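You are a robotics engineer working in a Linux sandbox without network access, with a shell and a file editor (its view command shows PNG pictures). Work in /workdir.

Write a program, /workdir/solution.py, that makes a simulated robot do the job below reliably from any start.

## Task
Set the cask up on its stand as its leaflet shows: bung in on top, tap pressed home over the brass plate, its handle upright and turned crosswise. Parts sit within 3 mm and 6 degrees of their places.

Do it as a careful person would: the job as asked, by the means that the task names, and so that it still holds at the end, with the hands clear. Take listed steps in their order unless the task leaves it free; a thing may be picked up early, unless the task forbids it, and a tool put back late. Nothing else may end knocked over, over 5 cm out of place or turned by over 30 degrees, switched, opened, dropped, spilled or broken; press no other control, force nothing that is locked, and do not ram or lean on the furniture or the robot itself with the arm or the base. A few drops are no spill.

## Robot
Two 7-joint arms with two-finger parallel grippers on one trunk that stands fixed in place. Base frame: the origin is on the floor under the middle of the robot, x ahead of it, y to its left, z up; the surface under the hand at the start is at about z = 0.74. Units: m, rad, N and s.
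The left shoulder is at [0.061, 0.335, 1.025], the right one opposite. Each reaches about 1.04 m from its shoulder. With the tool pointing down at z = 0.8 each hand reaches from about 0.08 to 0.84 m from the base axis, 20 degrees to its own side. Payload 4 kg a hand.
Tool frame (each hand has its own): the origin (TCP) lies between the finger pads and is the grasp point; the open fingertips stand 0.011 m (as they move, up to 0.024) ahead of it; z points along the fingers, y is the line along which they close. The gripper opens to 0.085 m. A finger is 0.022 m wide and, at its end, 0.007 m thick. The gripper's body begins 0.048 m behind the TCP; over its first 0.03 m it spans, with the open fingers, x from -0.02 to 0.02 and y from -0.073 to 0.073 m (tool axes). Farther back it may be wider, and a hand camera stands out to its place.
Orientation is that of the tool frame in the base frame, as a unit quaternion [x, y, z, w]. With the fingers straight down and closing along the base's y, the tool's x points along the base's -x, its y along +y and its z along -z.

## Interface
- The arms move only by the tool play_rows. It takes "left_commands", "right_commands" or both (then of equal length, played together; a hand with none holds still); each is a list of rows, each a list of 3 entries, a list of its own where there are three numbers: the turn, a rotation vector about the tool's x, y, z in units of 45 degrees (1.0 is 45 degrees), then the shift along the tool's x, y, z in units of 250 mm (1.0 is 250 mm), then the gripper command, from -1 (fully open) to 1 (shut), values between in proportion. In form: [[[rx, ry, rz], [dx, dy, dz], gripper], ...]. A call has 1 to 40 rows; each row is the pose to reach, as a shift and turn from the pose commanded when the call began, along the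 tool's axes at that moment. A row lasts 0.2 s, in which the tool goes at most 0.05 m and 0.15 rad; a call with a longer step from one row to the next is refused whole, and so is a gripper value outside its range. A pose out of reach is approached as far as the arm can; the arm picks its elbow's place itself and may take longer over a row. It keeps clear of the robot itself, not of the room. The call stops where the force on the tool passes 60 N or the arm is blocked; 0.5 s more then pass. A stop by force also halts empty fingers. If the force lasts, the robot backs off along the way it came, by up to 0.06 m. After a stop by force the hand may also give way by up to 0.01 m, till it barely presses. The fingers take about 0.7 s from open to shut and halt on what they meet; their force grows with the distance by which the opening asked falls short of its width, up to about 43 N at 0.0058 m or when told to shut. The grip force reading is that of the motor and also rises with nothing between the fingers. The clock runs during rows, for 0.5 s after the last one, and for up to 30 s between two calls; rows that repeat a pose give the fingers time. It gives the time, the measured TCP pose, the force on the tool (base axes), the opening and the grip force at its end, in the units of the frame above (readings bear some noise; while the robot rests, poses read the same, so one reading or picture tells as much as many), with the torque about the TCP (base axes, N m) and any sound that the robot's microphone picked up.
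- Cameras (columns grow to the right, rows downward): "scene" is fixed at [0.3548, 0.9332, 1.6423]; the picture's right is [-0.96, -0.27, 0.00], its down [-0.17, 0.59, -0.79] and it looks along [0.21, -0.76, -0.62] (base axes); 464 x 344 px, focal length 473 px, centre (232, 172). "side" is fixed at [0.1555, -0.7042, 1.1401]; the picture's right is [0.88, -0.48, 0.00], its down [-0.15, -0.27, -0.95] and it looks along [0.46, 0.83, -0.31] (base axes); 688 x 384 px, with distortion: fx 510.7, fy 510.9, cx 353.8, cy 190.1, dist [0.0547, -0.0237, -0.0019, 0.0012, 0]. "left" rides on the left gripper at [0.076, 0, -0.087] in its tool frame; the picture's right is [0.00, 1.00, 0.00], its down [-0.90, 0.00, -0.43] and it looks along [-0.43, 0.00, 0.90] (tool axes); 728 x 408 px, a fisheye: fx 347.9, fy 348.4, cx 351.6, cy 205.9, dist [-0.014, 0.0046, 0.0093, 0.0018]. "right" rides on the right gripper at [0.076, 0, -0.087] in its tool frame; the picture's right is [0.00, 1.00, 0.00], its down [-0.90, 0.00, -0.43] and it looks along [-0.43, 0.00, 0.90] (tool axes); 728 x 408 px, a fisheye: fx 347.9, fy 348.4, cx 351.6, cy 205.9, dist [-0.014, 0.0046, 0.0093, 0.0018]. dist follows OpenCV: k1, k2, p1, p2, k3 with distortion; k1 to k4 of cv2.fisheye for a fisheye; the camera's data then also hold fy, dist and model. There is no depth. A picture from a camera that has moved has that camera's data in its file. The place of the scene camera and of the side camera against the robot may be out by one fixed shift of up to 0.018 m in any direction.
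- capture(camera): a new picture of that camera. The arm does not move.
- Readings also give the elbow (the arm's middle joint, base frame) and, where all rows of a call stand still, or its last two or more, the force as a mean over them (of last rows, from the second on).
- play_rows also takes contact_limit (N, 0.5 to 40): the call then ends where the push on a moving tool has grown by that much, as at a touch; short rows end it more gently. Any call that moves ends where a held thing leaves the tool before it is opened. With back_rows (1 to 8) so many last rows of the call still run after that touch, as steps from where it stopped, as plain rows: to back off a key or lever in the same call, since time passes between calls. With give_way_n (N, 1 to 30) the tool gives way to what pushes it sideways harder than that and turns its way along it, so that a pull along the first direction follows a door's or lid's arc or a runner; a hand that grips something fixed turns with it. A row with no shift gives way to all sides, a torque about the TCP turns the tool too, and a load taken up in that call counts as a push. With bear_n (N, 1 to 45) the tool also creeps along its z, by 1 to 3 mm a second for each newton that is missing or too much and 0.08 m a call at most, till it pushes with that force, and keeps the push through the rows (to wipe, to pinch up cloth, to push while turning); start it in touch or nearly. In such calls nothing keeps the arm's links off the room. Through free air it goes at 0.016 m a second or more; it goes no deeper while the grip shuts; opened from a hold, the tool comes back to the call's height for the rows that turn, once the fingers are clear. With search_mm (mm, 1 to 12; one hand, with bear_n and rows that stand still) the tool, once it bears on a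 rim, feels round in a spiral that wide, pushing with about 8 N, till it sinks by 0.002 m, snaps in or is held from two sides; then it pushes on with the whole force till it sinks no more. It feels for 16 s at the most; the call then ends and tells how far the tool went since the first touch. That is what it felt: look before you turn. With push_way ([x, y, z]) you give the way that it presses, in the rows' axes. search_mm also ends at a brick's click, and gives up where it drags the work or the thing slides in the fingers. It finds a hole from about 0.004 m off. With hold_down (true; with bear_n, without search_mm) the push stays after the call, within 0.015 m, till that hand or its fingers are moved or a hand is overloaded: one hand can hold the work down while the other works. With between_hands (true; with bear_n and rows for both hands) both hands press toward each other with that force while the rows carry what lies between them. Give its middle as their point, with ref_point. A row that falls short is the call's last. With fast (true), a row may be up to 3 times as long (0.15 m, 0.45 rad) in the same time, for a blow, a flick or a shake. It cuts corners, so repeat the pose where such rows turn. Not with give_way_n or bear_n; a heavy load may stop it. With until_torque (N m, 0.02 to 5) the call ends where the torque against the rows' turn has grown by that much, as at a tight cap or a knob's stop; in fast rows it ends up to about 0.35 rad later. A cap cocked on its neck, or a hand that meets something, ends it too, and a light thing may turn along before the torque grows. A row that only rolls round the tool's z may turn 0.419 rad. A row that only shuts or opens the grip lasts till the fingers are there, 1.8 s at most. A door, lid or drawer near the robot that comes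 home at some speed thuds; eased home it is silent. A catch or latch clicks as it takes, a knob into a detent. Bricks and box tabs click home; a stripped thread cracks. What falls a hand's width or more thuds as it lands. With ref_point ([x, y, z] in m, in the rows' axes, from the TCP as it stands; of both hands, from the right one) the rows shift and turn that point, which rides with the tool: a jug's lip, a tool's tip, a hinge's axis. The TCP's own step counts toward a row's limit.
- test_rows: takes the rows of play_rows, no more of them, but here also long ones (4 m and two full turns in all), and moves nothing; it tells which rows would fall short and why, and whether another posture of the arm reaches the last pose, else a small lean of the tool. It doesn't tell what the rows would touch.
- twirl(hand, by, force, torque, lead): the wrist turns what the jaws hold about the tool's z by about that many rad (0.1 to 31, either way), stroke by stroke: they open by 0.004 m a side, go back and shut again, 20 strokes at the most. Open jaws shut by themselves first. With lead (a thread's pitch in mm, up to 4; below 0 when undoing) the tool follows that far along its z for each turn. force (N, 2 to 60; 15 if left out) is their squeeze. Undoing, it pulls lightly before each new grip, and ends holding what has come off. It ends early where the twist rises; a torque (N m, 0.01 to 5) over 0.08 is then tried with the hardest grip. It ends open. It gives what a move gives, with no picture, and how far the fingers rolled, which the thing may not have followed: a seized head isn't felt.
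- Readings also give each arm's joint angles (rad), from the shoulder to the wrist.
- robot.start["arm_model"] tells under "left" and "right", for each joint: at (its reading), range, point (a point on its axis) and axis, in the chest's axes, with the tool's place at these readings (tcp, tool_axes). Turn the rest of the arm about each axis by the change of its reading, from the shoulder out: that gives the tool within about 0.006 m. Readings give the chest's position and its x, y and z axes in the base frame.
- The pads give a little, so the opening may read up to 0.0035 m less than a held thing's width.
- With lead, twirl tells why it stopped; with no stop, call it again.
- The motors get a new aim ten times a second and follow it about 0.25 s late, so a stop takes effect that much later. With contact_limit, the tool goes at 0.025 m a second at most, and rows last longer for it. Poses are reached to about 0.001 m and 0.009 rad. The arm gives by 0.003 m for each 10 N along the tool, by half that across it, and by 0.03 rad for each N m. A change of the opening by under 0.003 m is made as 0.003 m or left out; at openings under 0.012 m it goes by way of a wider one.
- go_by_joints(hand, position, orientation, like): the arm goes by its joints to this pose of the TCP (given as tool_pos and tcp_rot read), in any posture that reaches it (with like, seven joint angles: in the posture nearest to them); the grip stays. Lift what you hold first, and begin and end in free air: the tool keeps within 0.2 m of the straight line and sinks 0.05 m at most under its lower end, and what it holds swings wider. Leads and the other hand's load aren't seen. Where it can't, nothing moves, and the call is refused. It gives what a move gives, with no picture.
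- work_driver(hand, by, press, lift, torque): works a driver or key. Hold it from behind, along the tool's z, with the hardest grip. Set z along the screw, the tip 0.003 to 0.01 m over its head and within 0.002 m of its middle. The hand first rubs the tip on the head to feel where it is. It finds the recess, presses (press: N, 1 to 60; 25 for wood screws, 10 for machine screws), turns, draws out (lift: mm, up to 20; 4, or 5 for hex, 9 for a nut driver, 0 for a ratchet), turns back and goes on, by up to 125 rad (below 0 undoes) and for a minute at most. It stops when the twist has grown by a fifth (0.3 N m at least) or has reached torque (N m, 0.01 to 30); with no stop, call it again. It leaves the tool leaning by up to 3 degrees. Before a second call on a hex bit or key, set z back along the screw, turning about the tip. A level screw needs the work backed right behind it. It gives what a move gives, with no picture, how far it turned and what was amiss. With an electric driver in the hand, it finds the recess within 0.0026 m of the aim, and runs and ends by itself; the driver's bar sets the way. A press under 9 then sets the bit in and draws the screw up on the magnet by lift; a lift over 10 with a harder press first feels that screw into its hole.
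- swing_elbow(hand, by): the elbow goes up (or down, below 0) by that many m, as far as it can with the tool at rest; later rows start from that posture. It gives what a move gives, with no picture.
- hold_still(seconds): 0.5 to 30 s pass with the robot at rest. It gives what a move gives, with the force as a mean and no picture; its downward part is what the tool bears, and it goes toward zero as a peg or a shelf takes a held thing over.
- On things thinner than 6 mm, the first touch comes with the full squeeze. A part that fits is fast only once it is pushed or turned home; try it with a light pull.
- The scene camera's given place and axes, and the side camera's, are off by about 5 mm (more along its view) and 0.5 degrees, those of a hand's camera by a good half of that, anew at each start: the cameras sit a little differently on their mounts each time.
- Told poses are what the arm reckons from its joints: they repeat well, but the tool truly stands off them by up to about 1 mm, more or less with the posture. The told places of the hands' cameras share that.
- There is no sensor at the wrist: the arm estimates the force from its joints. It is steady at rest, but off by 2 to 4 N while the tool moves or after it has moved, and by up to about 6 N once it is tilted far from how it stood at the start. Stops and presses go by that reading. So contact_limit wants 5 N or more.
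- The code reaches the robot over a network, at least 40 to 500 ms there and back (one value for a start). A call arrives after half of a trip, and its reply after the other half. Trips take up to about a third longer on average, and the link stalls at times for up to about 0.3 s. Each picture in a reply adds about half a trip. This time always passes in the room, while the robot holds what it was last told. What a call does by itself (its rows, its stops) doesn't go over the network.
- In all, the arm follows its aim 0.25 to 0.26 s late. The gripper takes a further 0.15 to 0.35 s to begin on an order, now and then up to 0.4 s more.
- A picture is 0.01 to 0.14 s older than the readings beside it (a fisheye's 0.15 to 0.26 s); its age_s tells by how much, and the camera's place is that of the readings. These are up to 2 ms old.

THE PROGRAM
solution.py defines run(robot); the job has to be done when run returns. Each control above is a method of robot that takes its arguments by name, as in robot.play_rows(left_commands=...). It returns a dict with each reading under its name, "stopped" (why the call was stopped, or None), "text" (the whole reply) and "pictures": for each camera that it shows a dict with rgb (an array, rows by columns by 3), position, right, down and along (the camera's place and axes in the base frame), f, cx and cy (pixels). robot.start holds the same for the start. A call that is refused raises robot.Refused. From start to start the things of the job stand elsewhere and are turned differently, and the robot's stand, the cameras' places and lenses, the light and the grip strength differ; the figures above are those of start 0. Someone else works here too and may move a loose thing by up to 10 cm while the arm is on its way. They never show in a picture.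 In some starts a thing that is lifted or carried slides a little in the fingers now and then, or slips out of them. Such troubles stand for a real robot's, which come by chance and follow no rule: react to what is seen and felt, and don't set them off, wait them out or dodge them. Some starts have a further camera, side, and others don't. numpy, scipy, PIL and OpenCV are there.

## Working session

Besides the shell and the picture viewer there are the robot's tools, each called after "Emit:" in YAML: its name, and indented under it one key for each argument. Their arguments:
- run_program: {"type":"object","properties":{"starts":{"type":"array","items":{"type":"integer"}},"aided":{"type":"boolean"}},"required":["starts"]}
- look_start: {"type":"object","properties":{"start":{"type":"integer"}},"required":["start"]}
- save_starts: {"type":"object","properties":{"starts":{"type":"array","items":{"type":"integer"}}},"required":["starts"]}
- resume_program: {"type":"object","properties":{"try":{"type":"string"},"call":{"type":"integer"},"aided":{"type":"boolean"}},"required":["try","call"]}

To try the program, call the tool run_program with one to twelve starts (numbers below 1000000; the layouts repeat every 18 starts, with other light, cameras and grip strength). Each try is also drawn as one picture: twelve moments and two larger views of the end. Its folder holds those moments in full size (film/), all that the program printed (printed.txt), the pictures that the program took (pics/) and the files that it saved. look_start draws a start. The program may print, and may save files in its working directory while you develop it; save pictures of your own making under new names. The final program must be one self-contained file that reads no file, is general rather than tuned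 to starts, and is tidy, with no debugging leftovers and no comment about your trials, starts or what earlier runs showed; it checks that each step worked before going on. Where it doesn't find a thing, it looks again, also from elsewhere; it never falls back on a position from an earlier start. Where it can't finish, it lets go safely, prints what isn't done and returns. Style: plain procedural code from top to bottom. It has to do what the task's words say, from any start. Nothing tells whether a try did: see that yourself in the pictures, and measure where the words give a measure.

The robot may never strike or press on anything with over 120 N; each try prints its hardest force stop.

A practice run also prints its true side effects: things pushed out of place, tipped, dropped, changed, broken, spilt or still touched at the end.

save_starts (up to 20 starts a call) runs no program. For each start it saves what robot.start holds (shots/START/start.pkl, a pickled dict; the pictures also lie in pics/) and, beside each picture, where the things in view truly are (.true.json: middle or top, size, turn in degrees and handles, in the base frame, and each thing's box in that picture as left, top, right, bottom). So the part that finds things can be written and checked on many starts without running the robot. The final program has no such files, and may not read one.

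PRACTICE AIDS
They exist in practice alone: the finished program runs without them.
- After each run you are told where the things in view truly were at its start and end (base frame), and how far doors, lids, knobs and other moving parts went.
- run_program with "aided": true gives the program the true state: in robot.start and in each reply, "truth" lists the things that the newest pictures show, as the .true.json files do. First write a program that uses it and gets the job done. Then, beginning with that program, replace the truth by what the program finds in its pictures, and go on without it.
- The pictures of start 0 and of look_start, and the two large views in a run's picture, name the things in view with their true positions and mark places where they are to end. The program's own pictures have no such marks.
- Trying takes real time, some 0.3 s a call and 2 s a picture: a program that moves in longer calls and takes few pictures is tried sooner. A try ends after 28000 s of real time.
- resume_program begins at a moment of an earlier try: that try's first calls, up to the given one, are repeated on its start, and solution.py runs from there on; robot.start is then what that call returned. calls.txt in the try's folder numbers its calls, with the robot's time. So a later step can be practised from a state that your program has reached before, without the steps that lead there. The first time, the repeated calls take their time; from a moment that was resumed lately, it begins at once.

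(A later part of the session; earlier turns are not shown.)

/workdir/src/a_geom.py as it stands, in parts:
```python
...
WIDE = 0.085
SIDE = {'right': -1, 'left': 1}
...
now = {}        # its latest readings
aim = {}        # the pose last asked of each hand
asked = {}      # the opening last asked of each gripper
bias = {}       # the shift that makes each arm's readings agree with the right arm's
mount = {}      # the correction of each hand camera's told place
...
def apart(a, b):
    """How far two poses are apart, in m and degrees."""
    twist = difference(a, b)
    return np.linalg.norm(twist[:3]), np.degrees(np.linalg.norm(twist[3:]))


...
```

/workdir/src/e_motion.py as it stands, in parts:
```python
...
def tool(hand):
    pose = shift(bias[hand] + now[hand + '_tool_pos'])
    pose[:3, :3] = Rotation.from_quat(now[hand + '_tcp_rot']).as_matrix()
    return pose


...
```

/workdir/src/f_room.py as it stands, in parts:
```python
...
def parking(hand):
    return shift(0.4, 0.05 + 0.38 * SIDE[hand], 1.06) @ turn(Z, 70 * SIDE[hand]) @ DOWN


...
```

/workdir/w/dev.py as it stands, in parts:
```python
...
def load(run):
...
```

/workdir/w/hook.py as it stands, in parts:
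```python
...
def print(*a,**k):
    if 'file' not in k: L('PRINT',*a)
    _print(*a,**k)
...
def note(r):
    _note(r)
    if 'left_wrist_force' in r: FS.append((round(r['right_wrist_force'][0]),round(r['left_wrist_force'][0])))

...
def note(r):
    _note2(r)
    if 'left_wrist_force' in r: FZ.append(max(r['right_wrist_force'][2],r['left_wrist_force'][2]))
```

```bash
cd /workdir; cat src/c_vision.py src/d_search.py
```

```text
# ---------------------------------------------------------------- pictures

def make_view(hand, picture, hands):
    """A hand camera's picture with all that is needed to measure in it (hands: told pose and opening)."""
    told = np.eye(4)
    u, _, v = np.linalg.svd(np.stack([picture['right'], picture['down'], picture['along']], 1))
    told[:3, :3], told[:3, 3] = u @ v, picture['position']
    image = cv2.GaussianBlur(np.asarray(picture['rgb'], np.float32), (0, 0), 0.6)
    return {'hand': hand, 'told': told, 'hands': hands, 'image': image,
            'carried': {name: world[name] for name, _, _ in held.values()},
            'focal': vec(picture['f'], picture['fy']), 'centre': vec(picture['cx'], picture['cy']),
            'dist': vec(*picture['dist'])}


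def camera(view):
    return shift(bias[view['hand']]) @ view['told'] @ mount[view['hand']]


def project(view, points):
    local = apply(inverse(camera(view)), points)
    across = np.hypot(local[..., 0], local[..., 1]) + 1e-12
    angle = np.arctan2(across, local[..., 2])
    square, k = np.minimum(angle, 1.3) ** 2, view['dist']
    angle = angle * (1 + square * (k[0] + square * (k[1] + square * (k[2] + square * k[3]))))
    return local[..., :2] * (angle / across)[..., None] * view['focal'] + view['centre']


def in_frame(view, pixels):
    rows, columns = view['image'].shape[:2]
    return ((pixels > 3).all(-1) & (pixels < (columns - 4, rows - 4)).all(-1)
            & (np.linalg.norm((pixels - view['centre']) / view['focal'], axis=-1) < 1.02))


def behind_hand(view, hand, points):
    """Which points that hand hides."""
    pose, opening = view['hands'][hand]
    to_tool = inverse(shift(bias[hand]) @ pose)
    start = apply(to_tool, camera(view)[:3, 3])
    ways = apply(to_tool, points) - start + 1e-9
    boxes = np.delete(hand_boxes(opening), [1, 2, 3] if hand == view['hand'] else [], 0)
    reach = np.sort([(boxes[:, 0] + side * (boxes[:, 1] + 0.0005) - start) / ways[:, None] for side in (1, -1)], 0)
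    enter, leave = reach[0].max(2), reach[1].min(2)
    return ((enter < leave) & (enter > 0) & (enter < 0.995)).any(1)


def in_sight(view, points, name=None):
    """Which points are in the picture, hidden neither by a hand nor by another part."""
    eye = camera(view)[:3, 3]
    free = in_frame(view, project(view, points))
    for hand, (pose, _) in view['hands'].items():
        if np.linalg.norm(pose[:3, 3] - eye) < 0.35:
            free &= ~behind_hand(view, hand, points)
    ways = unit(eye - points)
    for other, pose in {**world, **view['carried']}.items():
        along = np.maximum(0, ((pose[:3, 3] - points) * ways).sum(1))
        near = free & (np.linalg.norm(points + along[:, None] * ways - pose[:3, 3], axis=1) < SIZE[kind(other)] + 0.003)
        if other != name and near.any():
            steps = np.geomspace(0.002, 0.05, 10)
            if SIZE[kind(other)] < 0.1:
                steps = np.maximum(0.002, along[near, None] + np.linspace(-1, 1, 21) * SIZE[kind(other)])
            rays = points[near, None] + ways[near, None] * steps[..., None]
            free[near] = (distance(other, apply(inverse(pose), rays)) > np.minimum(0.001, 0.1 * steps - 0.0008)).all(1)
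    return free


def visible_outline(view, name, pose):
    points, tangents = outline(name, apply(inverse(pose), camera(view)[:3, 3]))
    points, tangents = apply(pose, points), tangents @ pose[:3, :3].T
    free = in_sight(view, points, name)
    return points[free], tangents[free]


def normals_at(view, points, tangents):
    pixels = project(view, points)
    along = unit(project(view, points + 0.0002 * tangents) - pixels)
    return pixels, along[:, ::-1] * (1, -1)


def match_edges(view, points, tangents, span):
    """For each point the offset (px, along its normal) of the best edge within span, and its strength."""
    pixels, normals = normals_at(view, points, tangents)
    offsets = np.arange(-span - 1.5, span + 1.6, 0.5)
    profile = 0
    for aside in (-1.5, 0, 1.5):
        line = (pixels + aside * normals[:, ::-1] * (1, -1))[:, None] + normals[:, None] * offsets[:, None]
        line = line.astype(np.float32)
        profile += cv2.remap(view['image'], line[..., 0], line[..., 1], cv2.INTER_CUBIC,
                             borderMode=cv2.BORDER_REPLICATE) / 3
    slope = np.linalg.norm(profile[:, 2:] - profile[:, :-2], axis=2)
    contrast = slope / (profile[:, 1:-1].mean(2) + 40)
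    middle = slope[:, 1:-1]
    peaks = (middle >= slope[:, :-2]) & (middle > slope[:, 2:])
    offsets = offsets[2:-2]
    merit = peaks * np.minimum(contrast[:, 1:-1], 0.25) * np.exp(-0.7 * (offsets / span) ** 2)
    best, row = merit.argmax(1), np.arange(len(points))
    before, at, after = slope[row, best], slope[row, best + 1], slope[row, best + 2]
    fine = np.clip(0.25 * (before - after) / np.minimum(before - 2 * at + after, -1e-6), -0.25, 0.25)
    strength = np.clip((contrast[row, best + 1] - 0.025) / 0.06, 0, 1) * peaks[row, best]
    return pixels, normals, offsets[best] + fine, strength


def fit(views, freedom, spans=(7, 5, 3, 2, 2), calibrate=None):
    """Moves parts in world till their outlines lie on the pictures' edges.

    freedom gives for each part a matrix whose columns are the twists by which it may be off.
    With calibrate, that hand's camera mount is corrected too. Returns for each part the share
    of its visible outline that lies on an edge.
    """
    names = list(freedom)
    sigma = block_diag(*freedom.values(), loose(4, 4, 0.4, 0.4))
    moved, support = np.zeros(len(sigma)), {}
    if calibrate:
        moved[-6:] = np.linalg.solve(sigma[-6:, -6:], difference(np.eye(4), mount[calibrate]))
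    for span in spans:
        rows, misses, weights = [], [], []
        hits = {name: [] for name in names}
        for view in views:
            eye = camera(view)
            for index, name in enumerate(names):
                points, tangents = visible_outline(view, name, world[name])
                if len(points) < 4:
                    continue
                pixels, normals, offset, strength = match_edges(view, points, tangents, span)
                pull = np.stack([((project(view, points + 1e-5 * a) - pixels) * normals).sum(1) / 1e-5
                                 for a in (X, Y, Z)], 1)
                row = np.zeros((len(points), len(sigma)))
                row[:, 6 * index:6 * index + 6] = np.c_[pull, np.cross(points - world[name][:3, 3], pull)]
                if view['hand'] == calibrate:
                    row[:, -6:] = -np.c_[pull @ eye[:3, :3], np.cross(points - eye[:3, 3], pull) @ eye[:3, :3]]
                rows.append(row @ sigma)
                misses.append(offset)
                weights.append(strength)
                hits[name].append(strength * (np.abs(offset) < 1.5))
        support = {n: np.concatenate(h).sum() / max(20, sum(map(len, h))) if h else 0.0 for n, h in hits.items()}
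        if not rows:
            break
        rows, misses, weights = np.vstack(rows), np.concatenate(misses), np.concatenate(weights)
        step = np.zeros(len(sigma))
        for scale in (span, span / 2, span / 3, span / 4):
            weighted = rows.T * weights / (1 + ((misses - rows @ step) / scale) ** 2) ** 2
            step = np.linalg.solve(weighted @ rows + np.eye(len(sigma)), weighted @ misses - moved)
        moved += step
        step = sigma @ step
        for index, name in enumerate(names):
            world[name] = nudged(world[name], step[6 * index:6 * index + 6])
        if calibrate:
            mount[calibrate] = nudged(mount[calibrate], step[-6:])
    return support


def loose(level, height, tilt, yaw):
    """How far a part may be off: across and up (mm), tilted and turned (degrees)."""
    return np.diag(np.r_[vec(level, level, height) / 1000, np.radians([tilt, tilt, yaw])])


# ---------------------------------------------------------------- searching

UPRIGHT, ON_BACK, ON_SIDE, UPENDED = np.eye(4), turn(Y, -90), turn(X, 90), turn(X, 180)
# the ways in which a part can lie: orientation, the height of its origin, the span of distinct yaws
RESTS = {
    'board': [(UPRIGHT, 0.005, 20)],
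    'leaflet': [(UPRIGHT, 0.0, 50)],
    'plinth': [(UPRIGHT, 0.019, 90)],
    'cask': [(UPRIGHT, 0.0534, 180)],
    'cradle': [(UPRIGHT, 0.031, 180), (ON_SIDE, 0.05, 360), (ON_BACK, 0.006, 360), (UPENDED, 0.031, 180)],
    'tap': [(UPRIGHT, 0.011, 360), (ON_SIDE, 0.011, 360), (ON_BACK, 0.029, 180)],
    'handle': [(UPRIGHT, 0.025, 180), (ON_BACK, 0.006, 360), (ON_SIDE, 0.018, 360), (UPENDED, 0.025, 180)],
    'bung': [(UPRIGHT, 0.015, 1), (ON_BACK, 0.016, 360), (UPENDED, 0.015, 1)],
}


def ground(points):
    """The height of the table, board or plinth under points."""
    height = np.full(points.shape[:-1], TABLE)
    for name, half in (('board', (0.165, 0.385, 0.005)), ('plinth', (0.105, 0.07, 0.009))):
        if name in world:
            local = apply(inverse(world[name]), points)
            height[(np.abs(local[..., :2]) < half[:2]).all(-1)] += 2 * half[2]
    return height


def prepare(view):
    """Adds to a view what searching needs: edge strength and direction, busy spots, the board's green."""
    if 'green' in view:
        return
    image = cv2.GaussianBlur(view['image'], (0, 0), 0.6)
    dx, dy = (cv2.Sobel(image, -1, *order) / 8 for order in ((1, 0), (0, 1)))
    xx, yy, xy = (dx * dx).sum(2), (dy * dy).sum(2), (dx * dy).sum(2)
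    strength = np.clip((np.sqrt(xx + yy) / (image.mean(2) + 40) - 0.012) / 0.04, 0, 1)
    angle = np.arctan2(2 * xy, xx - yy) / 2
    total, cosine, sine = (cv2.blur(strength * part, (61, 61)) for part in (1, np.cos(2 * angle), np.sin(2 * angle)))
    colours = view['image'][::6, ::6].reshape(-1, 3) + 10
    colours = colours[(colours[:, 1] > min(70, colours[:, 1].mean())) & (colours[:, 1] < 262)]
    warmth = colours[:, 0] / colours[:, 1]
    view.update(strength=strength, angle=angle, busy=total - np.hypot(cosine, sine) > 0.03,
                green=np.median(colours[warmth <= np.percentile(warmth, 15)], 0))


def edge_maps(view, spread):
    """For eight directions, how near each pixel is to an edge that faces that way."""
    if ('edges', spread) not in view:
        disc = cv2.getStructuringElement(cv2.MORPH_ELLIPSE, (2 * spread - 1,) * 2)
        maps = [view['strength'] * np.cos(view['angle'] - k * np.pi / 8) ** 10 for k in range(8)]
        maps = np.stack([cv2.blur(cv2.dilate(one, disc), (3, 3)) for one in maps])
        view['edges', spread] = (100 * (maps - 0.4 * np.roll(maps, 4, 0))).astype(np.int8)
    return view['edges', spread]


def might_be(view, name, points):
    """Whether the picture shows that part's kind of wood at points, judged against the green board."""
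    prepare(view)
    column, row = np.clip(project(view, points).round().astype(int), 0, np.array(view['busy'].shape[::-1]) - 1).T
    red, green, _ = np.log((view['image'][row, column] + 10) / view['green']).T
    if kind(name) in ('board', 'leaflet'):
        return np.ones(len(points), bool)
    dark = (red - green > 0.12) & (green < 0.2)
    wood = dark if kind(name) in ('plinth', 'cradle', 'handle') else (red - green > 0.06) | (green > 0.2)
    return wood & (view['busy'][row, column] | (SIZE[kind(name)] > 0.07))


def score_places(view, name, orientation, places, step):
    """How well the part's outline meets the picture's edges at each of some neighbouring places."""
    middle, eye = places.mean(0), camera(view)[:3, 3]
    pose = placed(orientation, middle)
    points, tangents = outline(name, apply(inverse(pose), eye))
    every = 1 + len(points) // 70
    points, tangents = apply(pose, points[::every]), tangents[::every] @ pose[:3, :3].T
    total = len(points)
    if SIZE[kind(name)] > 0.1:
        free = in_sight(view, points, name)
        points, tangents = points[free], tangents[free]
    if len(points) < 10:
        return 0
    pixels, normals = normals_at(view, points, tangents)
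    slopes = np.stack([project(view, points + 0.01 * a) - project(view, points - 0.01 * a) for a in (X, Y, Z)])
    pixels = (pixels + np.tensordot((places - middle) / 0.02, slopes, 1)).round().astype(int)
    spread = int(np.clip(0.55 * step * view['focal'][0] / np.linalg.norm(eye - middle) + 1, 2, 6))
    maps = edge_maps(view, spread)
    facing = np.round(np.arctan2(normals[:, 1], normals[:, 0]) * 8 / np.pi).astype(int) % 8
    inside = (pixels >= 0).all(-1) & (pixels < maps.shape[:0:-1]).all(-1)
    pixels *= inside[..., None]
    return (maps[facing, pixels[..., 1], pixels[..., 0]] * inside).sum(1, dtype=float) / (100 * max(len(points), total / 2))


def candidates(views, name, rest, low, high):
    """The most promising poses of a part lying in one way within a rectangle, best first."""
    orientation, height, span = rest
    step = float(np.clip(SIZE[kind(name)] / 11, 0.003, 0.008))
    grid = np.stack(np.meshgrid(np.arange(low[0], high[0], step), np.arange(low[1], high[1], step), [0.0]), -1)
    places = grid.reshape(-1, 3)
    small = SIZE[kind(name)] < 0.1
    places[:, 2] = height + (ground(places) if small else TABLE)
    wood = np.array([might_be(view, name, places) for view in views])
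    framed = np.array([in_frame(view, project(view, places)) for view in views])
    keep = (wood & framed).sum(0) > 0.4 * framed.sum(0)
    places, wood, seen = places[keep], wood[:, keep], framed[:, keep]
    if small and len(places):
        seen = np.array([in_sight(view, places, name) for view in views])
    keep = (wood & seen).sum(0) > 0.7 * seen.sum(0)
    places, seen = places[keep], seen[:, keep]
    count = int(np.ceil(np.radians(span) * SIZE[kind(name)] / (2 * step)))
    turns = [turn(Z, span * ((k + 0.5) / count - 0.5)) @ orientation for k in range(count)]
    scores = np.zeros((count, len(places)))
    tiles = np.unique(places[:, :2] // (16 * step), axis=0, return_inverse=True)[1].ravel()
    for tile in np.unique(tiles):
        here = np.flatnonzero(tiles == tile)
        away = vec(*[np.linalg.norm(camera(view)[:3, 3] - places[here[0]]) for view in views])
        best = np.argsort(-seen[:, here].mean(1) / away)[:4]
        for view, visible in zip([views[i] for i in best], seen[best][:, here]):
            if visible.any():
                for k in range(count):
                    scores[k, here] += visible * score_places(view, name, turns[k], places[here], step)
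        scores[:, here] /= seen[best][:, here].sum(0) + 0.3
    found = []
    while len(found) < 5 and scores.size and scores.max() > 0.15:
        k, best = np.unravel_index(scores.argmax(), scores.shape)
        found.append((scores[k, best], placed(turns[k], places[best])))
        alike = np.abs(np.arange(count) - k) <= count // 8 + 1
        scores[np.ix_(alike, np.linalg.norm(places - places[best], axis=1) < 0.012)] = 0
    return found


def overlap(name):
    """How deep a part, as it stands in world, reaches into another."""
    points = apply(world[name], EDGES[kind(name)][:, :3])
    return -min([distance(other, apply(inverse(pose), points)).min()
                 for other, pose in world.items() if other != name] + [0])


def search(views, name, low, high, enough=0.75, askew=False):
    """Looks for a part within a rectangle of the table. Sets its pose and returns the fit's support, or 0.

    With askew, it may also lie propped against something.
    """
    before = world.pop(name, None)
    best, best_pose = 0.5, None
    groups = [[rest] for rest in RESTS[kind(name)]]
    if askew and name != 'cask':
        groups += [[(turn(axis, angle) @ orientation, height + 0.003, 360) for axis in (X, Y) for angle in (20, -20)]
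                   for orientation, height, _ in RESTS[kind(name)]]
    for group in groups if views else ():
        found = [one for rest in group for one in candidates(views, name, rest, low, high)]
        found = sorted(found, key=lambda one: -one[0])[:8]
        for score, world[name] in found:
            if score > 0.7 * found[0][0]:
                support = fit(views, {name: loose(5, 0.3, 0.3, 8)}, (6, 4, 3, 2))[name] if len(group) == 1 else 0
                if support < enough:
                    support = fit(views, {name: loose(4, 3, 8, 8)}, (6, 4, 3, 2, 2))[name] - 0.03
                if support > best and overlap(name) < 0.004:
                    best, best_pose = support, world[name]
        world.pop(name, None)
        if best > enough:
            break
    if best_pose is not None or before is not None:
        world[name] = before if best_pose is None else best_pose
    return best if best_pose is not None else 0


def find_roll(views):
    """Rolls the cask's pose till its bung hole lies on the dark spot, or out of sight. Returns whether it shows."""
    spots = vec(*[(x, 0, 0.055) for x in (0, 0.005, -0.005, 0.016, -0.016)], (0, 0.006, 0.0547), (0, -0.006, 0.0547))
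    shades = {}
    for angle in range(-180, 180, 3):
        pose = world['cask'] @ turn(X, angle)
        points, seen = apply(pose, spots), []
        for view in views:
            facing = unit(camera(view)[:3, 3] - points[0]) @ pose[:3, 2] > 0.3
            if facing and in_sight(view, points, 'cask').all():
                column, row = project(view, points).round().astype(int).T
                red = view['image'][row, column, 0]
                seen.append(red[[0, 1, 2, 5, 6]].mean() / (red[3:5].min() + 1))
        if seen:
            shades[angle] = np.mean(seen)
    dark = [a for a in shades if shades[a] < min(0.65, min(shades.values()) + 0.08)]
    if dark:
        world['cask'] = world['cask'] @ turn(X, min(dark, key=lambda a: abs(a - np.median(dark))))
    elif all(angle in shades for angle in range(-12, 13, 3)) and min(shades.values()) > 0.8:
        world['cask'] = world['cask'] @ turn(X, np.median(list(shades)) + 180)
    return bool(dark)


def refit(views, name, freedom, enough=0.55):
    """Corrects a part's pose from pictures. Returns False, changing nothing, if it is not there."""
    before, results = world[name], []
    for spans in ((5, 3, 2, 2), (14, 10, 6, 4, 2, 2)):
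        world[name] = before
        support = fit(views, {name: freedom}, spans)[name]
        if name == 'cask' and support > 0.4 and 'bung' not in done and find_roll(views):
            support = fit(views, {name: freedom}, (4, 3, 2, 2))[name]
        results.append((support - 0.02 * len(results), world[name]))
        if support > 0.85:
            break
    support, pose = max(results, key=lambda result: result[0])
    world[name] = pose if support > enough else before
    return support > enough
```

```bash
cd /workdir; ls runs | tail -30; cat w/t16.py; cat w/mk.sh w/lg.sh w/sum.sh w/c.sh w/sub.py w/mkres.py w/e9.py
```

```text
021_start3
022_start0
022_start1
022_start2
022_start3
022_start5
022_start8
023_start2
024_start2
025_start2
026_start0
026_start1
026_start2
026_start3
026_start7
026_start8
027_start8
028_start7
029_start10
029_start11
029_start12
029_start13
029_start14
029_start15
029_start16
029_start17
029_start4
029_start5
029_start6
029_start9
exec(open('/workdir/w/dev.py').read())
class R: start=pickle.load(open('/workdir/shots/7/start.pkl','rb'))
robot=R
CH=vec(0,0,1.0248)
def fk(hand,q):
    m=robot.start['arm_model'][hand]; Rm=np.eye(3); t=np.zeros(3); P=[];A=[]
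    for i in range(7):
        p=Rm@vec(*m['point'][i])+t; a=Rm@unit(vec(*m['axis'][i])); P.append(p+CH); A.append(a)
        Q=cv2.Rodrigues(a*(q[i]-m['at'][i]))[0]; Rm=Q@Rm; t=Q@(t-p)+p
    T=np.eye(4); T[:3,:3]=Rm@np.array(m['tool_axes']).T; T[:3,3]=Rm@vec(*m['tcp'])+t+CH
    return T,np.array(P),np.array(A)
LO,HI=np.array(robot.start['arm_model']['left']['range']).T
def ik(hand,T,q,n=40):
    for _ in range(n):
        C,P,A=fk(hand,q); e=difference(C,T); J=np.c_[np.cross(A,C[:3,3]-P),A].T
        if np.abs(e).max()<3e-4: return q
        d=J.T@np.linalg.solve(J@J.T+1e-4*np.eye(6),e); q=q+d*min(1,0.3/np.abs(d).max())
    return None
def sweep(hand,T,d,q0):
    q=ik(hand,T,q0)
    if q is None: return []
    out=[]
    for s in(1,-1):
        p=q; last=None
        for _ in range(30):
            C,P,A=fk(hand,p); u=np.cross(A,C[:3,3]-P)@d; g=np.cross(A,(C[:3,3]+P[5])/2-P)@(-12*Z)
            cap=min((9-np.sign(u[i])*g[i])/(abs(u[i])+1e-4) for i in(4,5))
            if ((p>LO+0.1)&(p<HI-0.1)).all() and p[3]>0.3 and P[3,2]>0.98 and p[1]>0 and abs(p[4])<2: out.append((cap,P[3,2],p))
            n=np.linalg.svd(np.c_[np.cross(A,C[:3,3]-P),A].T)[2][-1]
            n=n*np.sign(n@last) if last is not None else n*s
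            last=n; p=ik(hand,T,p+0.12*n,5)
            if p is None: break
    return out
Q0=vec(0,0.6,-0.7,1.3,0.3,1.3,2.5)
def table(hand,x0,poses,d):
    for label,pose,q7 in poses:
        row=[]
        for bx,by in((0.409,0),(0.459,-0.05),(0.459,0.1),(0.509,0),(0.559,0),(0.559,0.05),(0.559,0.15)):
            o=sweep(hand,shift(bx+x0,by,0.848)@pose,d,np.r_[Q0[:6],q7])
            if not o: row.append('   -   '); continue
            b=max(o,key=lambda a:a[0]); top=max(o,key=lambda a:a[1])
            row.append('%2d/%2d%s'%(min(99,b[0]),min(99,top[0]),'%+d'%round((b[1]-top[1])*10)))
        print(label,' '.join(row),flush=True)
if __name__=='__main__':
    P=[]
    for flip in(0,1):
        for lean in (8,):
            for tilt in(0,35,55,70,85):
                P.append(('flip%d lean%d tilt%2d'%(flip,lean,tilt),turn(X,-tilt)@turn(Y,lean)@DOWN@shift(-0.011,0,-0.014)@turn(Z,180*flip),2.5-np.pi*flip))
    table('left',0.105,P,X)
    P=[('push flip%d tilt%2d'%(flip,tilt),turn(X,tilt)@DOWN@shift(0.011,0,-0.008)@turn(Z,180*flip),2.5-np.pi*flip) for flip in(0,1) for tilt in(15,30,45,60)]
    table('right',-0.0775,P,-X)
#!/bin/bash
cd /workdir; cat src/[a-y]_*.py "$@" > solution.py; python3 -c "import ast;ast.parse(open('solution.py').read())"
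#!/bin/bash
# lg.sh RUN from to [pattern to drop]
d=$(ls -d /workdir/runs/$1* | head -1)
awk -v a=$2 -v b=$3 '$1+0>=a && $1+0<=b || $1+0==0' $d/log.txt | grep -v -e "reach .* True" -e "    two" -e "${4:-zzzz}" | sed 's/, / /g; s/ True//; s/-0\.0\b/0/g; s/\b0\.0\b/0/g' | cut -c1-170
#!/bin/bash
# sum.sh RUN : short summary of each start
for d in $(ls -d /workdir/runs/$1* | sort -V); do echo "== $(basename $d)"; grep -h -e PRINT -e PRESS -e '!!' -e Traceback -e REFUSED $d/log.txt | grep -v "heard: snap" | sed 's/, / /g; s/; the commanded.*//' | cut -c1-150; grep SEATED $d/log.txt | tail -1 | sed 's/, / /g'; done
#!/bin/bash
sed 's/, / /g; s/ True//; s/-0\.0\b/0/g; s/\b0\.0\b/0/g; s/; the commanded.*//; s/Trying again: //' | cut -c1-${1:-140}
def sub(p,a,b):
    p='/workdir/'+p; s=open(p).read(); assert s.count(a)==1,(p,s.count(a),a); open(p,'w').write(s.replace(a,b))
def block(p,start,end,new):
    p='/workdir/'+p; s=open(p).read(); a=s.index(start); b=s.index(end,a+1) if end else len(s); open(p,'w').write(s[:a]+new+s[b:])
"""mkres.py RUN n [RUN n ...]: restore(r) for several starts, told apart by the right hand's place"""
import sys,pickle,glob,numpy as np
print('STATES=[]; array=np.array')
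for run,n in zip(sys.argv[1::2],sys.argv[2::2]):
    d=pickle.load(open(glob.glob('/workdir/runs/%s*/v%03d.pkl'%(run,int(n)))[0],'rb'))
    print('STATES.append((%r,%s))'%(d['clock'],','.join('{%s}'%', '.join('%r: array(%r)'%(a,b.tolist()) for a,b in d[k].items()) for k in('world','mount','bias'))))
print('''
def restore(r):
    global robot
    robot=Spy(r); now.update(r.start)
    c,w,m,b=min(STATES,key=lambda s:abs(s[0]-now['clock'])); world.update(w); mount.update(m); bias.update(b)
    for h in SIDE: aim[h]=tool(h); asked[h]=width(h)
def go_on(r):
    for _ in range(20):
        try:
            if next_step(): print('finished'); break
        except (Trouble, r.Refused) as trouble:
            print('Trying again:', trouble); setbacks.append(due()); back_off()
            if setbacks.count(due())>3: break
''')
_sq=squeeze_tap
def squeeze_tap():
    global A0
    A0={h:tool(h) for h in SIDE}; _sq(); A0=None
A0=None
_dr=drive
def drive(ways,pace=0.04,rest=0):
    o=_dr(ways,pace,rest)
    if A0: L('  sq',*['%s %s F%d'%(h[0],tw(difference(A0[h],tool(h))),force(h)[0]) for h in SIDE])
    return o
wrap('raise_elbow',lambda o,b,t,hand:'  elbow %s %s -> %s q %s'%(hand,b,now[hand+'_elbow'],now[hand+'_joint angles']),lambda hand:now[hand+'_elbow'])
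def run(r):
    restore(r)
    for n in('first cradle','second cradle','cask'): tick_off(n)
    views=[look('right')]; confirm(views,'cask',loose(3,0.5,2,1)); measure_in_place(views,'tap')
    go_on(r)
```

```bash
cd /workdir; grep -h "elbow" runs/029_*/log.txt | cut -c1-200 | head -50
```

```text
273   elbow left [0.415, 0.4799, 1.1929] -> [0.3578, 0.3652, 1.32] q [-0.094, 0.801, -0.534, 1.407, -0.298, 0.998, 3.063]
393   elbow left [0.4001, 0.3841, 1.2669] -> [0.3291, 0.2648, 1.342] q [0.257, 0.719, -0.182, 1.283, -0.281, 1.148, 2.882]
396   elbow right [0.2592, -0.4459, 1.3768] -> [0.2279, -0.4081, 1.403] q [-0.389, 0.469, -1.052, 2.306, -0.421, 0.278, 2.981]
315   elbow left [0.13, 0.5879, 1.3499] -> [0.0953, 0.409, 1.4369] q [1.826, -0.218, 1.951, 1.712, 0.211, 1.354, 2.009]
375   elbow left [0.42, 0.534, 1.1042] -> [0.376, 0.4418, 1.2801] q [2.751, -0.93, 2.372, 1.262, -0.03, 1.178, 3.051]
430   elbow left [0.4139, 0.5389, 1.1139] -> [0.3729, 0.4491, 1.281] q [2.73, -0.929, 2.349, 1.286, -0.017, 1.159, 3.04]
435   elbow right [0.3689, -0.4389, 1.2891] -> [0.337, -0.406, 1.3318] q [-0.237, 0.764, -1.063, 2.152, -0.162, 0.101, 2.78]
276   elbow left [0.472, 0.405, 1.0661] -> [0.4361, 0.344, 1.213] q [-0.021, 1.114, -0.377, 0.649, -0.288, 1.461, 3.063]
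330   elbow left [0.4361, 0.361, 1.2109] -> [0.436, 0.358, 1.211] q [-0.058, 1.119, -0.501, 0.672, -0.175, 1.431, 3.012]
334   elbow right [0.39, -0.517, 1.207] -> [0.3449, -0.4419, 1.3132] q [-0.349, 0.829, -0.958, 1.915, -0.241, 0.391, 3.039]
398   elbow left [0.445, 0.461, 1.1332] -> [0.444, 0.458, 1.139] q [-0.3, 1.309, -1.023, 0.747, 0.089, 1.354, 3.04]
468   elbow left [0.1389, 0.604, 1.3341] -> [0.0939, 0.3962, 1.439] q [-1.0, 0.188, -0.85, 1.674, 0.148, 1.347, 2.047]
499   elbow left [0.4729, 0.404, 1.058] -> [0.4372, 0.3558, 1.21] q [-0.052, 1.124, -0.485, 0.656, -0.188, 1.44, 3.028]
503   elbow right [0.377, -0.4519, 1.273] -> [0.302, -0.3439, 1.3682] q [-0.031, 0.623, -0.599, 1.812, -0.41, 0.567, 3.042]
15   elbow left [0.314, 0.1361, 1.299] -> [0.313, 0.137, 1.3] q [0.698, 0.845, 2.037, 1.719, -0.761, 1.808, -3.058]
109   elbow left [0.3249, 0.1341, 1.2869] -> [0.3161, 0.1339, 1.295] q [0.698, 0.86, 2.056, 1.724, -0.763, 1.826, -3.044]
160   elbow left [0.3109, 0.1361, 1.3019] -> [0.3109, 0.1349, 1.301] q [0.707, 0.84, 2.04, 1.724, -0.752, 1.808, -3.06]
347   elbow left [0.4599, 0.4571, 1.0631] -> [0.411, 0.384, 1.251] q [-0.134, 1.012, -0.576, 0.962, -0.154, 1.279, 3.032]
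402   elbow left [0.4139, 0.416, 1.235] -> [0.4089, 0.3931, 1.2519] q [-0.161, 1.011, -0.637, 0.991, -0.099, 1.253, 3.002]
408   elbow right [0.385, -0.5229, 1.2109] -> [0.336, -0.4561, 1.3161] q [-0.401, 0.82, -1.063, 2.079, -0.14, 0.246, 2.901]
383   elbow left [0.4619, 0.4292, 1.1011] -> [0.407, 0.3249, 1.2621] q [0.031, 0.976, -0.349, 0.951, -0.353, 1.258, 3.056]
443   elbow left [0.417, 0.363, 1.245] -> [0.4088, 0.3342, 1.259] q [0.003, 0.986, -0.417, 0.949, -0.291, 1.255, 3.037]
448   elbow right [0.347, -0.5671, 1.2213] -> [0.311, -0.5032, 1.315] q [-0.572, 0.824, -1.101, 2.112, -0.154, 0.33, 3.018]
19   elbow left [0.314, 0.1371, 1.2989] -> [0.314, 0.1368, 1.2999] q [0.696, 0.845, 2.037, 1.719, -0.761, 1.81, -3.061]
134   elbow left [0.3268, 0.1341, 1.2851] -> [0.3159, 0.134, 1.2959] q [0.698, 0.859, 2.056, 1.726, -0.766, 1.819, -3.044]
241   elbow left [0.3129, 0.1358, 1.3001] -> [0.3129, 0.135, 1.299] q [0.703, 0.846, 2.042, 1.719, -0.756, 1.81, -3.063]
418   elbow left [0.4551, 0.424, 1.1359] -> [0.453, 0.4101, 1.153] q [-0.183, 1.272, -0.873, 0.724, -0.059, 1.316, 3.06]
469   elbow left [0.4509, 0.4301, 1.145] -> [0.4498, 0.425, 1.152] q [-0.218, 1.276, -0.96, 0.782, 0.028, 1.271, 3.026]
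474   elbow right [0.3701, -0.5731, 1.1731] -> [0.3269, -0.496, 1.304] q [-0.527, 0.857, -1.052, 1.967, -0.11, 0.424, 2.997]
292   elbow left [0.4311, 0.4989, 1.1301] -> [0.3832, 0.4001, 1.285] q [-0.192, 0.913, -0.621, 1.213, -0.159, 1.133, 3.032]
344   elbow left [0.4279, 0.5041, 1.131] -> [0.3801, 0.406, 1.2869] q [-0.213, 0.906, -0.651, 1.243, -0.141, 1.105, 3.026]
348   elbow right [0.354, -0.501, 1.272] -> [0.324, -0.4609, 1.325] q [-0.431, 0.789, -1.136, 2.218, -0.03, 0.145, 2.745]
472   elbow left [0.4761, 0.3608, 1.0801] -> [0.4441, 0.3061, 1.196] q [0.077, 1.157, -0.34, 0.539, -0.318, 1.496, 3.009]
530   elbow left [0.4389, 0.3129, 1.2058] -> [0.44, 0.313, 1.2061] q [0.061, 1.133, -0.356, 0.604, -0.309, 1.44, 3.018]
535   elbow right [0.377, -0.5699, 1.164] -> [0.3311, -0.488, 1.305] q [-0.503, 0.853, -1.035, 1.953, -0.124, 0.422, 3.007]
601   elbow left [0.4569, 0.4089, 1.1409] -> [0.4569, 0.4089, 1.1409] q [-0.176, 1.304, -0.927, 0.663, 0.002, 1.363, 3.042]
659   elbow left [0.4531, 0.425, 1.1411] -> [0.4529, 0.42, 1.1449] q [-0.206, 1.293, -0.948, 0.731, 0.016, 1.302, 3.042]
663   elbow right [0.3701, -0.5631, 1.189] -> [0.3332, -0.493, 1.301] q [-0.51, 0.869, -1.049, 1.943, -0.084, 0.435, 2.967]
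935   elbow left [0.4541, 0.2289, 1.1339] -> [0.4531, 0.2289, 1.1347] q [0.269, 1.316, -0.744, 0.021, 0.353, 1.831, 2.793]
999   elbow left [0.4561, 0.367, 1.1621] -> [0.4388, 0.3141, 1.2061] q [0.058, 1.131, -0.342, 0.611, -0.323, 1.442, 3.023]
1003   elbow right [0.362, -0.5009, 1.2621] -> [0.2959, -0.3931, 1.3682] q [-0.232, 0.628, -0.74, 1.878, -0.309, 0.56, 3.03]
1071   elbow left [0.443, 0.308, 1.197] -> [0.4439, 0.308, 1.196] q [0.072, 1.155, -0.328, 0.539, -0.33, 1.497, 3.005]
1129   elbow left [0.4391, 0.3128, 1.207] -> [0.439, 0.313, 1.2059] q [0.061, 1.129, -0.34, 0.604, -0.321, 1.443, 3.023]
1134   elbow right [0.3621, -0.4951, 1.2671] -> [0.2918, -0.38, 1.372] q [-0.183, 0.609, -0.681, 1.869, -0.367, 0.574, 3.056]
1259   elbow left [0.455, 0.4129, 1.1449] -> [0.455, 0.4129, 1.1449] q [-0.187, 1.293, -0.909, 0.691, -0.017, 1.346, 3.054]
1321   elbow left [0.4508, 0.4301, 1.1439] -> [0.4499, 0.4259, 1.1501] q [-0.22, 1.283, -0.944, 0.766, 0.007, 1.281, 3.037]
1326   elbow right [0.3688, -0.611, 1.075] -> [0.3501, -0.56, 1.2259] q [-0.648, 1.087, -1.162, 1.993, 0.002, 0.358, 3.037]
1414   elbow left [0.4499, 0.259, 1.167] -> [0.4479, 0.2542, 1.1701] q [0.209, 1.227, -0.597, 0.258, 0.185, 1.698, 2.768]
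1418   elbow right [0.368, -0.611, 1.082] -> [0.35, -0.56, 1.224] q [-0.646, 1.091, -1.159, 1.991, -0.009, 0.36, 3.047]
```

```bash
cd /workdir; cat > w/e10.py <<'EOF'
def run(r):
    global robot
    robot=r; note(r.start)
    for hand in SIDE:
        bias[hand], mount[hand], asked[hand] = np.zeros(3), np.eye(4), WIDE
        aim[hand] = tool(hand)
    for hand in SIDE:
        print(hand, now[hand+'_tool_pos'], now[hand+'_joint angles'])
        P=parking(hand); t=now['clock']
        try:
            note(r.go_by_joints(hand=hand,position=P[:3,3].tolist(),orientation=Rotation.from_matrix(P[:3,:3]).as_quat().tolist(),like=[0,0.3,-0.7,1.6,0.2,1.35,1.2]))
            print(' ->',now[hand+'_joint angles'],now[hand+'_elbow'],round(now['clock']-t,1),now['stopped'],np.round(apart(P,tool(hand)),3), now['text'][:150] if hand=='left' else '')
        except r.Refused as e: print('REFUSED',e)
EOF
w/mk.sh w/e10.py; python3 w/t16.py; python3 - <<'EOF'
import pickle,glob
for d in sorted(glob.glob('/workdir/shots/*/start.pkl'),key=lambda s:int(s.split('/')[-2])):
    s=pickle.load(open(d,'rb')); print(d.split('/')[-2], s['left_tool_pos'], s['left_joint angles'], s['right_tool_pos'], s['right_joint angles'])
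EOF
```

```text
flip0 lean8 tilt 0 41/32+0 40/34+0 40/30+0 40/32-1    -       -    36/29-1
flip0 lean8 tilt35 45/30-1 44/30-1 41/30-1 41/30-1 40/30-2 40/30-2 37/29-2
flip0 lean8 tilt55 46/30-1 44/30-1 37/30-1 37/30-1 34/30-1 33/30-1 31/30+0
flip0 lean8 tilt70 32/31+0 31/31+0    -       -       -       -       -   
flip0 lean8 tilt85    -       -       -       -       -       -       -   
flip1 lean8 tilt 0 41/32+0 40/34+0 40/30+0 40/32-1    -       -    36/29-1
flip1 lean8 tilt35 45/28-2 44/28-1 41/29-2 41/28-2 40/28-2 40/28-2 37/28-2
flip1 lean8 tilt55 46/35-3 44/31-3 39/34-1 37/30-2 34/29-2 33/29-2 31/30-2
flip1 lean8 tilt70 42/38+0 38/37+0 40/40+0 35/34+0 31/30+0 31/31+0 32/31+0
flip1 lean8 tilt85 43/34-1 42/37+0 40/37+0 38/38+0 33/33+0 33/33+0 32/32+0
push flip0 tilt15 69/30+0 59/29+0 56/33+0 55/29+0 49/29+0 50/30+0 47/34+0
push flip0 tilt30 99/29+0 81/29-1 94/29+0 67/29-1 56/29-1 58/29-1 59/29-1
push flip0 tilt45 99/43+0 99/28-1 99/54-1 87/28-1 64/28-1 72/28-1 83/28-1
push flip0 tilt60    -    99/28-1 74/33-1 88/28-1 57/28-2 72/28-1 99/28+0
push flip1 tilt15 69/30+0 59/29+0 56/33+0 55/29+0 49/29+0 50/30+0 47/34+0
push flip1 tilt30 99/37+0 81/37-1 94/30+0 67/32-1 56/31-1 58/30-1 59/28-1
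push flip1 tilt45 99/43+0 99/41-1 99/54-1 87/45-2 64/49-2 72/45-2 83/38-1
push flip1 tilt60 62/28-1 99/33-1 74/33-1 99/33-1 62/33+0 72/34-3 99/38-2
0 [0.4439, 0.1201, 1.0362] [0.112, 0.377, -0.562, 1.485, 0.204, 1.339, 2.452] [0.4141, -0.1986, 1.0768] [-0.524, 0.386, -1.248, 1.555, 0.367, 1.464, 2.4]
1 [0.4923, 0.231, 1.0304] [-0.112, 0.382, -0.487, 1.482, 0.18, 1.321, 2.751] [0.486, -0.2435, 1.0491] [-0.487, 0.522, -1.121, 1.456, 0.471, 1.452, 2.506]
2 [0.4948, 0.2245, 1.0599] [-0.019, 0.361, -0.374, 1.396, 0.131, 1.408, 2.787] [0.5079, -0.1943, 1.0084] [-0.239, 0.557, -0.883, 1.44, 0.431, 1.347, 2.477]
3 [0.4933, 0.2281, 1.0224] [-0.173, 0.412, -0.597, 1.492, 0.236, 1.309, 2.695] [0.4169, -0.1948, 1.0723] [-0.314, 0.271, -0.876, 1.562, 0.209, 1.405, 2.564]
4 [0.451, 0.0882, 1.0281] [0.255, 0.419, -0.45, 1.431, 0.183, 1.335, 2.428] [0.4867, -0.2416, 0.9992] [-0.494, 0.592, -1.143, 1.567, 0.55, 1.339, 2.429]
5 [0.5091, 0.1918, 0.9916] [-0.134, 0.518, -0.688, 1.473, 0.335, 1.269, 2.55] [0.4242, -0.1777, 1.0746] [-0.23, 0.298, -0.84, 1.518, 0.223, 1.424, 2.522]
6 [0.4375, 0.1419, 1.0593] [0.075, 0.319, -0.534, 1.48, 0.162, 1.386, 2.522] [0.4601, -0.2907, 1.0343] [-0.757, 0.665, -1.494, 1.592, 0.663, 1.504, 2.375]
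7 [0.5031, 0.2051, 1.0095] [-0.276, 0.541, -0.897, 1.464, 0.426, 1.34, 2.494] [0.5057, -0.1979, 0.9988] [-0.269, 0.571, -0.922, 1.471, 0.459, 1.326, 2.456]
8 [0.496, 0.2224, 1.0552] [-0.202, 0.417, -0.677, 1.398, 0.26, 1.415, 2.669] [0.5235, -0.1438, 0.9929] [-0.028, 0.592, -0.707, 1.361, 0.382, 1.325, 2.457]
9 [0.5301, 0.1195, 1.0026] [0.089, 0.595, -0.593, 1.279, 0.326, 1.363, 2.47] [0.5186, -0.2981, 1.0025] [-0.527, 0.583, -0.998, 1.48, 0.496, 1.347, 2.637]
10 [0.4658, 0.2792, 1.0605] [-0.62, 0.443, -1.124, 1.504, 0.401, 1.445, 2.625] [0.4461, -0.1106, 1.0558] [0.112, 0.387, -0.602, 1.415, 0.22, 1.403, 2.428]
11 [0.5244, 0.1418, 1.0038] [-0.002, 0.579, -0.675, 1.33, 0.358, 1.354, 2.473] [0.5475, -0.3059, 0.9966] [-0.529, 0.689, -1.072, 1.391, 0.602, 1.408, 2.604]
12 [0.4715, 0.2705, 1.0478] [2.402, -0.805, 1.429, 1.571, 0.801, 1.672, 2.213] [0.5153, -0.1729, 1.0296] [-0.084, 0.518, -0.696, 1.346, 0.328, 1.393, 2.539]
13 [0.4235, 0.1801, 1.0842] [0.063, 0.225, -0.417, 1.501, 0.091, 1.438, 2.66] [0.4407, -0.1315, 1.0551] [0.019, 0.361, -0.661, 1.466, 0.223, 1.388, 2.454]
14 [0.5397, 0.3194, 0.9929] [0.641, 0.602, 1.056, 1.478, -0.525, 1.368, -2.697] [0.5287, -0.1282, 0.9945] [0.063, 0.592, -0.604, 1.318, 0.333, 1.332, 2.477]
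15 [0.5227, 0.1508, 1.0117] [-0.051, 0.576, -0.731, 1.332, 0.38, 1.374, 2.466] [0.4628, -0.2861, 1.0541] [-0.735, 0.616, -1.452, 1.534, 0.613, 1.531, 2.423]
16 [0.4831, 0.2486, 1.038] [-0.155, 0.347, -0.483, 1.504, 0.164, 1.33, 2.798] [0.4373, -0.141, 1.0932] [0.068, 0.311, -0.557, 1.384, 0.162, 1.492, 2.525]
17 [0.5214, 0.3485, 1.0131] [0.649, 0.571, 1.155, 1.501, -0.527, 1.408, -2.611] [0.4519, -0.0853, 1.0663] [0.316, 0.393, -0.37, 1.33, 0.14, 1.443, 2.464]
```

Emit:
run_program:
  starts: [12,14]

```text
start 12: the program ran to its end; ended at 12 s after 2 calls; force stops 0; side effects: none; picture: runs/030_start12/film.png
truly, at the start (base frame, m): cask cradle middle [0.489, -0.1, 0.781], turned -90.0 degrees; cask cradle middle [0.564, -0.1, 0.781], turned -90.0 degrees; small oak cask middle [0.459, 0.32, 0.803], turned -90.0 degrees; tap handle middle [0.329, -0.17, 0.775], turned 121.0 degrees; wooden bung middle [0.381, -0.01, 0.765], turned -136.0 degrees; wooden cask tap middle [0.37, -0.06, 0.761], turned -90.0 degrees; cask plinth middle [0.459, 0.1, 0.759], turned -90.0 degrees; cask work board middle [0.459, 0.1, 0.756], turned -90.0 degrees; cask leaflet middle [0.81, 0.075, 0.873], turned -86.0 degrees
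truly, at the end (base frame, m): cask cradle middle [0.489, -0.1, 0.781], turned -90.0 degrees; cask cradle middle [0.564, -0.1, 0.781], turned -90.0 degrees; small oak cask middle [0.459, 0.32, 0.803], turned -90.0 degrees; tap handle middle [0.329, -0.17, 0.775], turned 121.0 degrees; wooden bung middle [0.381, -0.01, 0.765], turned -136.0 degrees; wooden cask tap middle [0.37, -0.06, 0.761], turned -90.0 degrees
right [0.5153, -0.1729, 1.0296] [-0.084, 0.518, -0.696, 1.346, 0.328, 1.393, 2.539]
 -> [-0.529, 0.11, -0.581, 1.717, 0.063, 1.326, 1.854] [0.093, -0.3569, 1.443] 2.9 None [0.001 0.328] 
left [0.4715, 0.2705, 1.0478] [2.402, -0.805, 1.429, 1.571, 0.801, 1.672, 2.213]
 -> [-0.67, 0.138, -0.442, 1.681, 0.065, 1.335, 2.136] [0.1001, 0.369, 1.4421] 8.6 None [0.001 0.261] clock: 11.5
left_tool_pos: [0.3996, 0.4298, 1.0597]
left_tcp_rot: [-0.574, 0.819, 0.002, 0.001]
left_wrist_force: [0.5, 0.5, 1.9]
left_ft_torque: [-0.

start 14: the program ran to its end; ended at 17 s after 2 calls; force stops 0; side effects: none; picture: runs/030_start14/film.png
truly, at the start (base frame, m): cask cradle middle [0.589, -0.05, 0.781], turned -90.0 degrees; cask cradle middle [0.664, -0.05, 0.781], turned -90.0 degrees; small oak cask middle [0.559, 0.37, 0.803], turned -90.0 degrees; tap handle middle [0.415, 0.026, 0.775], turned 164.0 degrees; wooden bung middle [0.444, -0.203, 0.765], turned 86.0 degrees; wooden cask tap middle [0.47, -0.01, 0.761], turned -90.0 degrees; cask plinth middle [0.559, 0.15, 0.759], turned -90.0 degrees; cask work board middle [0.559, 0.15, 0.756], turned -90.0 degrees; cask leaflet middle [0.892, 0.224, 0.873], turned -87.0 degrees
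truly, at the end (base frame, m): cask cradle middle [0.589, -0.05, 0.781], turned -90.0 degrees; cask cradle middle [0.664, -0.05, 0.781], turned -90.0 degrees; small oak cask middle [0.559, 0.37, 0.803], turned -90.0 degrees; tap handle middle [0.415, 0.026, 0.775], turned 164.0 degrees; wooden bung middle [0.444, -0.203, 0.765], turned 86.0 degrees; wooden cask tap middle [0.47, -0.01, 0.761], turned -90.0 degrees; cask plinth middle [0.559, 0.15, 0.759], turned -90.0 degrees
right [0.5287, -0.1282, 0.9945] [0.063, 0.592, -0.604, 1.318, 0.333, 1.332, 2.477]
 -> [-0.529, 0.113, -0.59, 1.714, 0.068, 1.332, 1.843] [0.0949, -0.3578, 1.4432] 2.6 None [0.   0.31] 
left [0.5396, 0.3193, 0.9929] [0.641, 0.602, 1.056, 1.477, -0.525, 1.368, -2.698]
 -> [-0.675, 0.138, -0.445, 1.679, 0.061, 1.335, 2.138] [0.0991, 0.3689, 1.4421] 14.8 None [0.001 0.239] clock: 17.4
left_tool_pos: [0.3998, 0.4297, 1.0604]
left_tcp_rot: [-0.575, 0.818, 0.0, 0.001]
left_wrist_force: [-1.7, -0.5, -0.7]
left_ft_torque: [-0
```

```bash
cd /workdir; w/sum.sh 029_start5 | w/c.sh 170 | head -30; grep -n "elbow\|reach.*fall" runs/029_start5/log.txt | w/c.sh 220 | head -20
```

```text
== 029_start5
338 PRESS snap forces [(-20 25) (-23 29) (-26 32) (-28 33) (-1 0)] cap ([8206 1995] [40 45])
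379     !! 298 ['heard: thud' 'stopped in row 6 (right hand): the held thing left the tool
381 PRINT the right arm was stopped: stopped in row 6 (right hand): the held thing left the tool
441 PRINT the right hand did not reach its pose
446 PRINT the right hand did not reach its pose
451 PRINT the right hand did not reach its pose
454 PRINT the right hand did not reach its pose
484 PRINT the handle is not where it was
487 PRINT the right hand did not reach its pose
489 PRINT the right hand did not reach its pose
491 PRINT the right hand did not reach its pose
495 PRINT the right hand did not reach its pose
499 PRINT Not done: handle bung last check
499 PRINT 499 s robot 526 s real done 4 setbacks ['handle' 'handle' 'handle' 'handle' 'handle' 'handle' 'handle' 'handle' 'handle' 'handle']
365 SEATED tap B [458 51] y-90 | cask[31 0 848] y-91 t90 tap[-47 1 848] y-91 t90
107:292   elbow left [0.4311 0.4989 1.1301] -> [0.3832 0.4001 1.285] q [-0.192 0.913 -0.621 1.213 -0.159 1.133 3.032]
129:344   elbow left [0.4279 0.5041 1.131] -> [0.3801 0.406 1.2869] q [-0.213 0.906 -0.651 1.243 -0.141 1.105 3.026]
130:348   elbow right [0.354 -0.501 1.272] -> [0.324 -0.4609 1.325] q [-0.431 0.789 -1.136 2.218 -0.03 0.145 2.745]
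156:398   reach right right hand would fall short: row 2 3 4 5 (row 2: joint 6 at its end (1 is at the shoulder); short by 0.045 m and 0.367 rad; another posture of the arm reaches the last pose)
157:398   reach right right hand would fall short: row 2 3 4 5 6 (row 2: joint 6 at its end (1 is at the shoulder); short by 0.045 m and 0.367 rad; another posture of the arm reaches the last pose)
158:398   reach right right hand would fall short: row 2 3 4 5 (row 2: joint 6 at its end (1 is at the shoulder); short by 0.045 m and 0.367 rad; another posture of the arm reaches the last pose)
159:398   reach right right hand would fall short: row 2 3 4 5 (row 2: joint 6 at its end (1 is at the shoulder); short by 0.045 m and 0.367 rad; another posture of the arm reaches the last pose)
160:398   reach right right hand would fall short: row 2 3 4 5 6 (row 2: joint 6 at its end (1 is at the shoulder); short by 0.045 m and 0.367 rad; another posture of the arm reaches the last pose)
161:398   reach right right hand would fall short: row 2 3 4 5 (row 2: joint 6 at its end (1 is at the shoulder); short by 0.045 m and 0.367 rad; another posture of the arm reaches the last pose)
162:398   reach right right hand would fall short: row 2 3 4 5 (row 2: joint 6 at its end (1 is at the shoulder); short by 0.045 m and 0.367 rad; another posture of the arm reaches the last pose)
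173:442   reach right right hand would fall short: row 2 3 4 (row 2: joint 6 at its end (1 is at the shoulder); short by 0.005 m and 0.105 rad; another posture of the arm reaches the last pose)
174:442   reach right right hand would fall short: row 2 3 4 (row 2: joint 6 at its end (1 is at the shoulder); short by 0.005 m and 0.105 rad; another posture of the arm reaches the last pose)
175:442   reach right right hand would fall short: row 2 3 4 (row 2: joint 6 at its end (1 is at the shoulder); short by 0.005 m and 0.105 rad; another posture of the arm reaches the last pose)
176:442   reach right right hand would fall short: row 2 3 4 (row 2: joint 6 at its end (1 is at the shoulder); short by 0.005 m and 0.105 rad; another posture of the arm reaches the last pose)
177:442   reach right right hand would fall short: row 2 3 4 5 (row 2: joint 6 at its end (1 is at the shoulder); short by 0.005 m and 0.105 rad; another posture of the arm reaches the last pose)
178:442   reach right right hand would fall short: row 2 3 4 (row 2: joint 6 at its end (1 is at the shoulder); short by 0.005 m and 0.105 rad; another posture of the arm reaches the last pose)
179:442   reach right right hand would fall short: row 2 3 4 (row 2: joint 6 at its end (1 is at the shoulder); short by 0.005 m and 0.105 rad; another posture of the arm reaches the last pose)
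180:442   reach right right hand would fall short: row 2 3 4 5 (row 2: joint 6 at its end (1 is at the shoulder); short by 0.005 m and 0.105 rad; another posture of the arm reaches the last pose)
188:448   reach right right hand would fall short: row 3 4 5 (row 3: joint 6 at its end (1 is at the shoulder); short by 0.025 m and 0.157 rad; no clear posture reaches the last pose from here; it does with the tool turn
193:452   reach right right hand would fall short: row 3 4 (row 3: joint 6 at its end (1 is at the shoulder); short by 0.055 m and 0.262 rad; another posture of the arm reaches the last pose)
```

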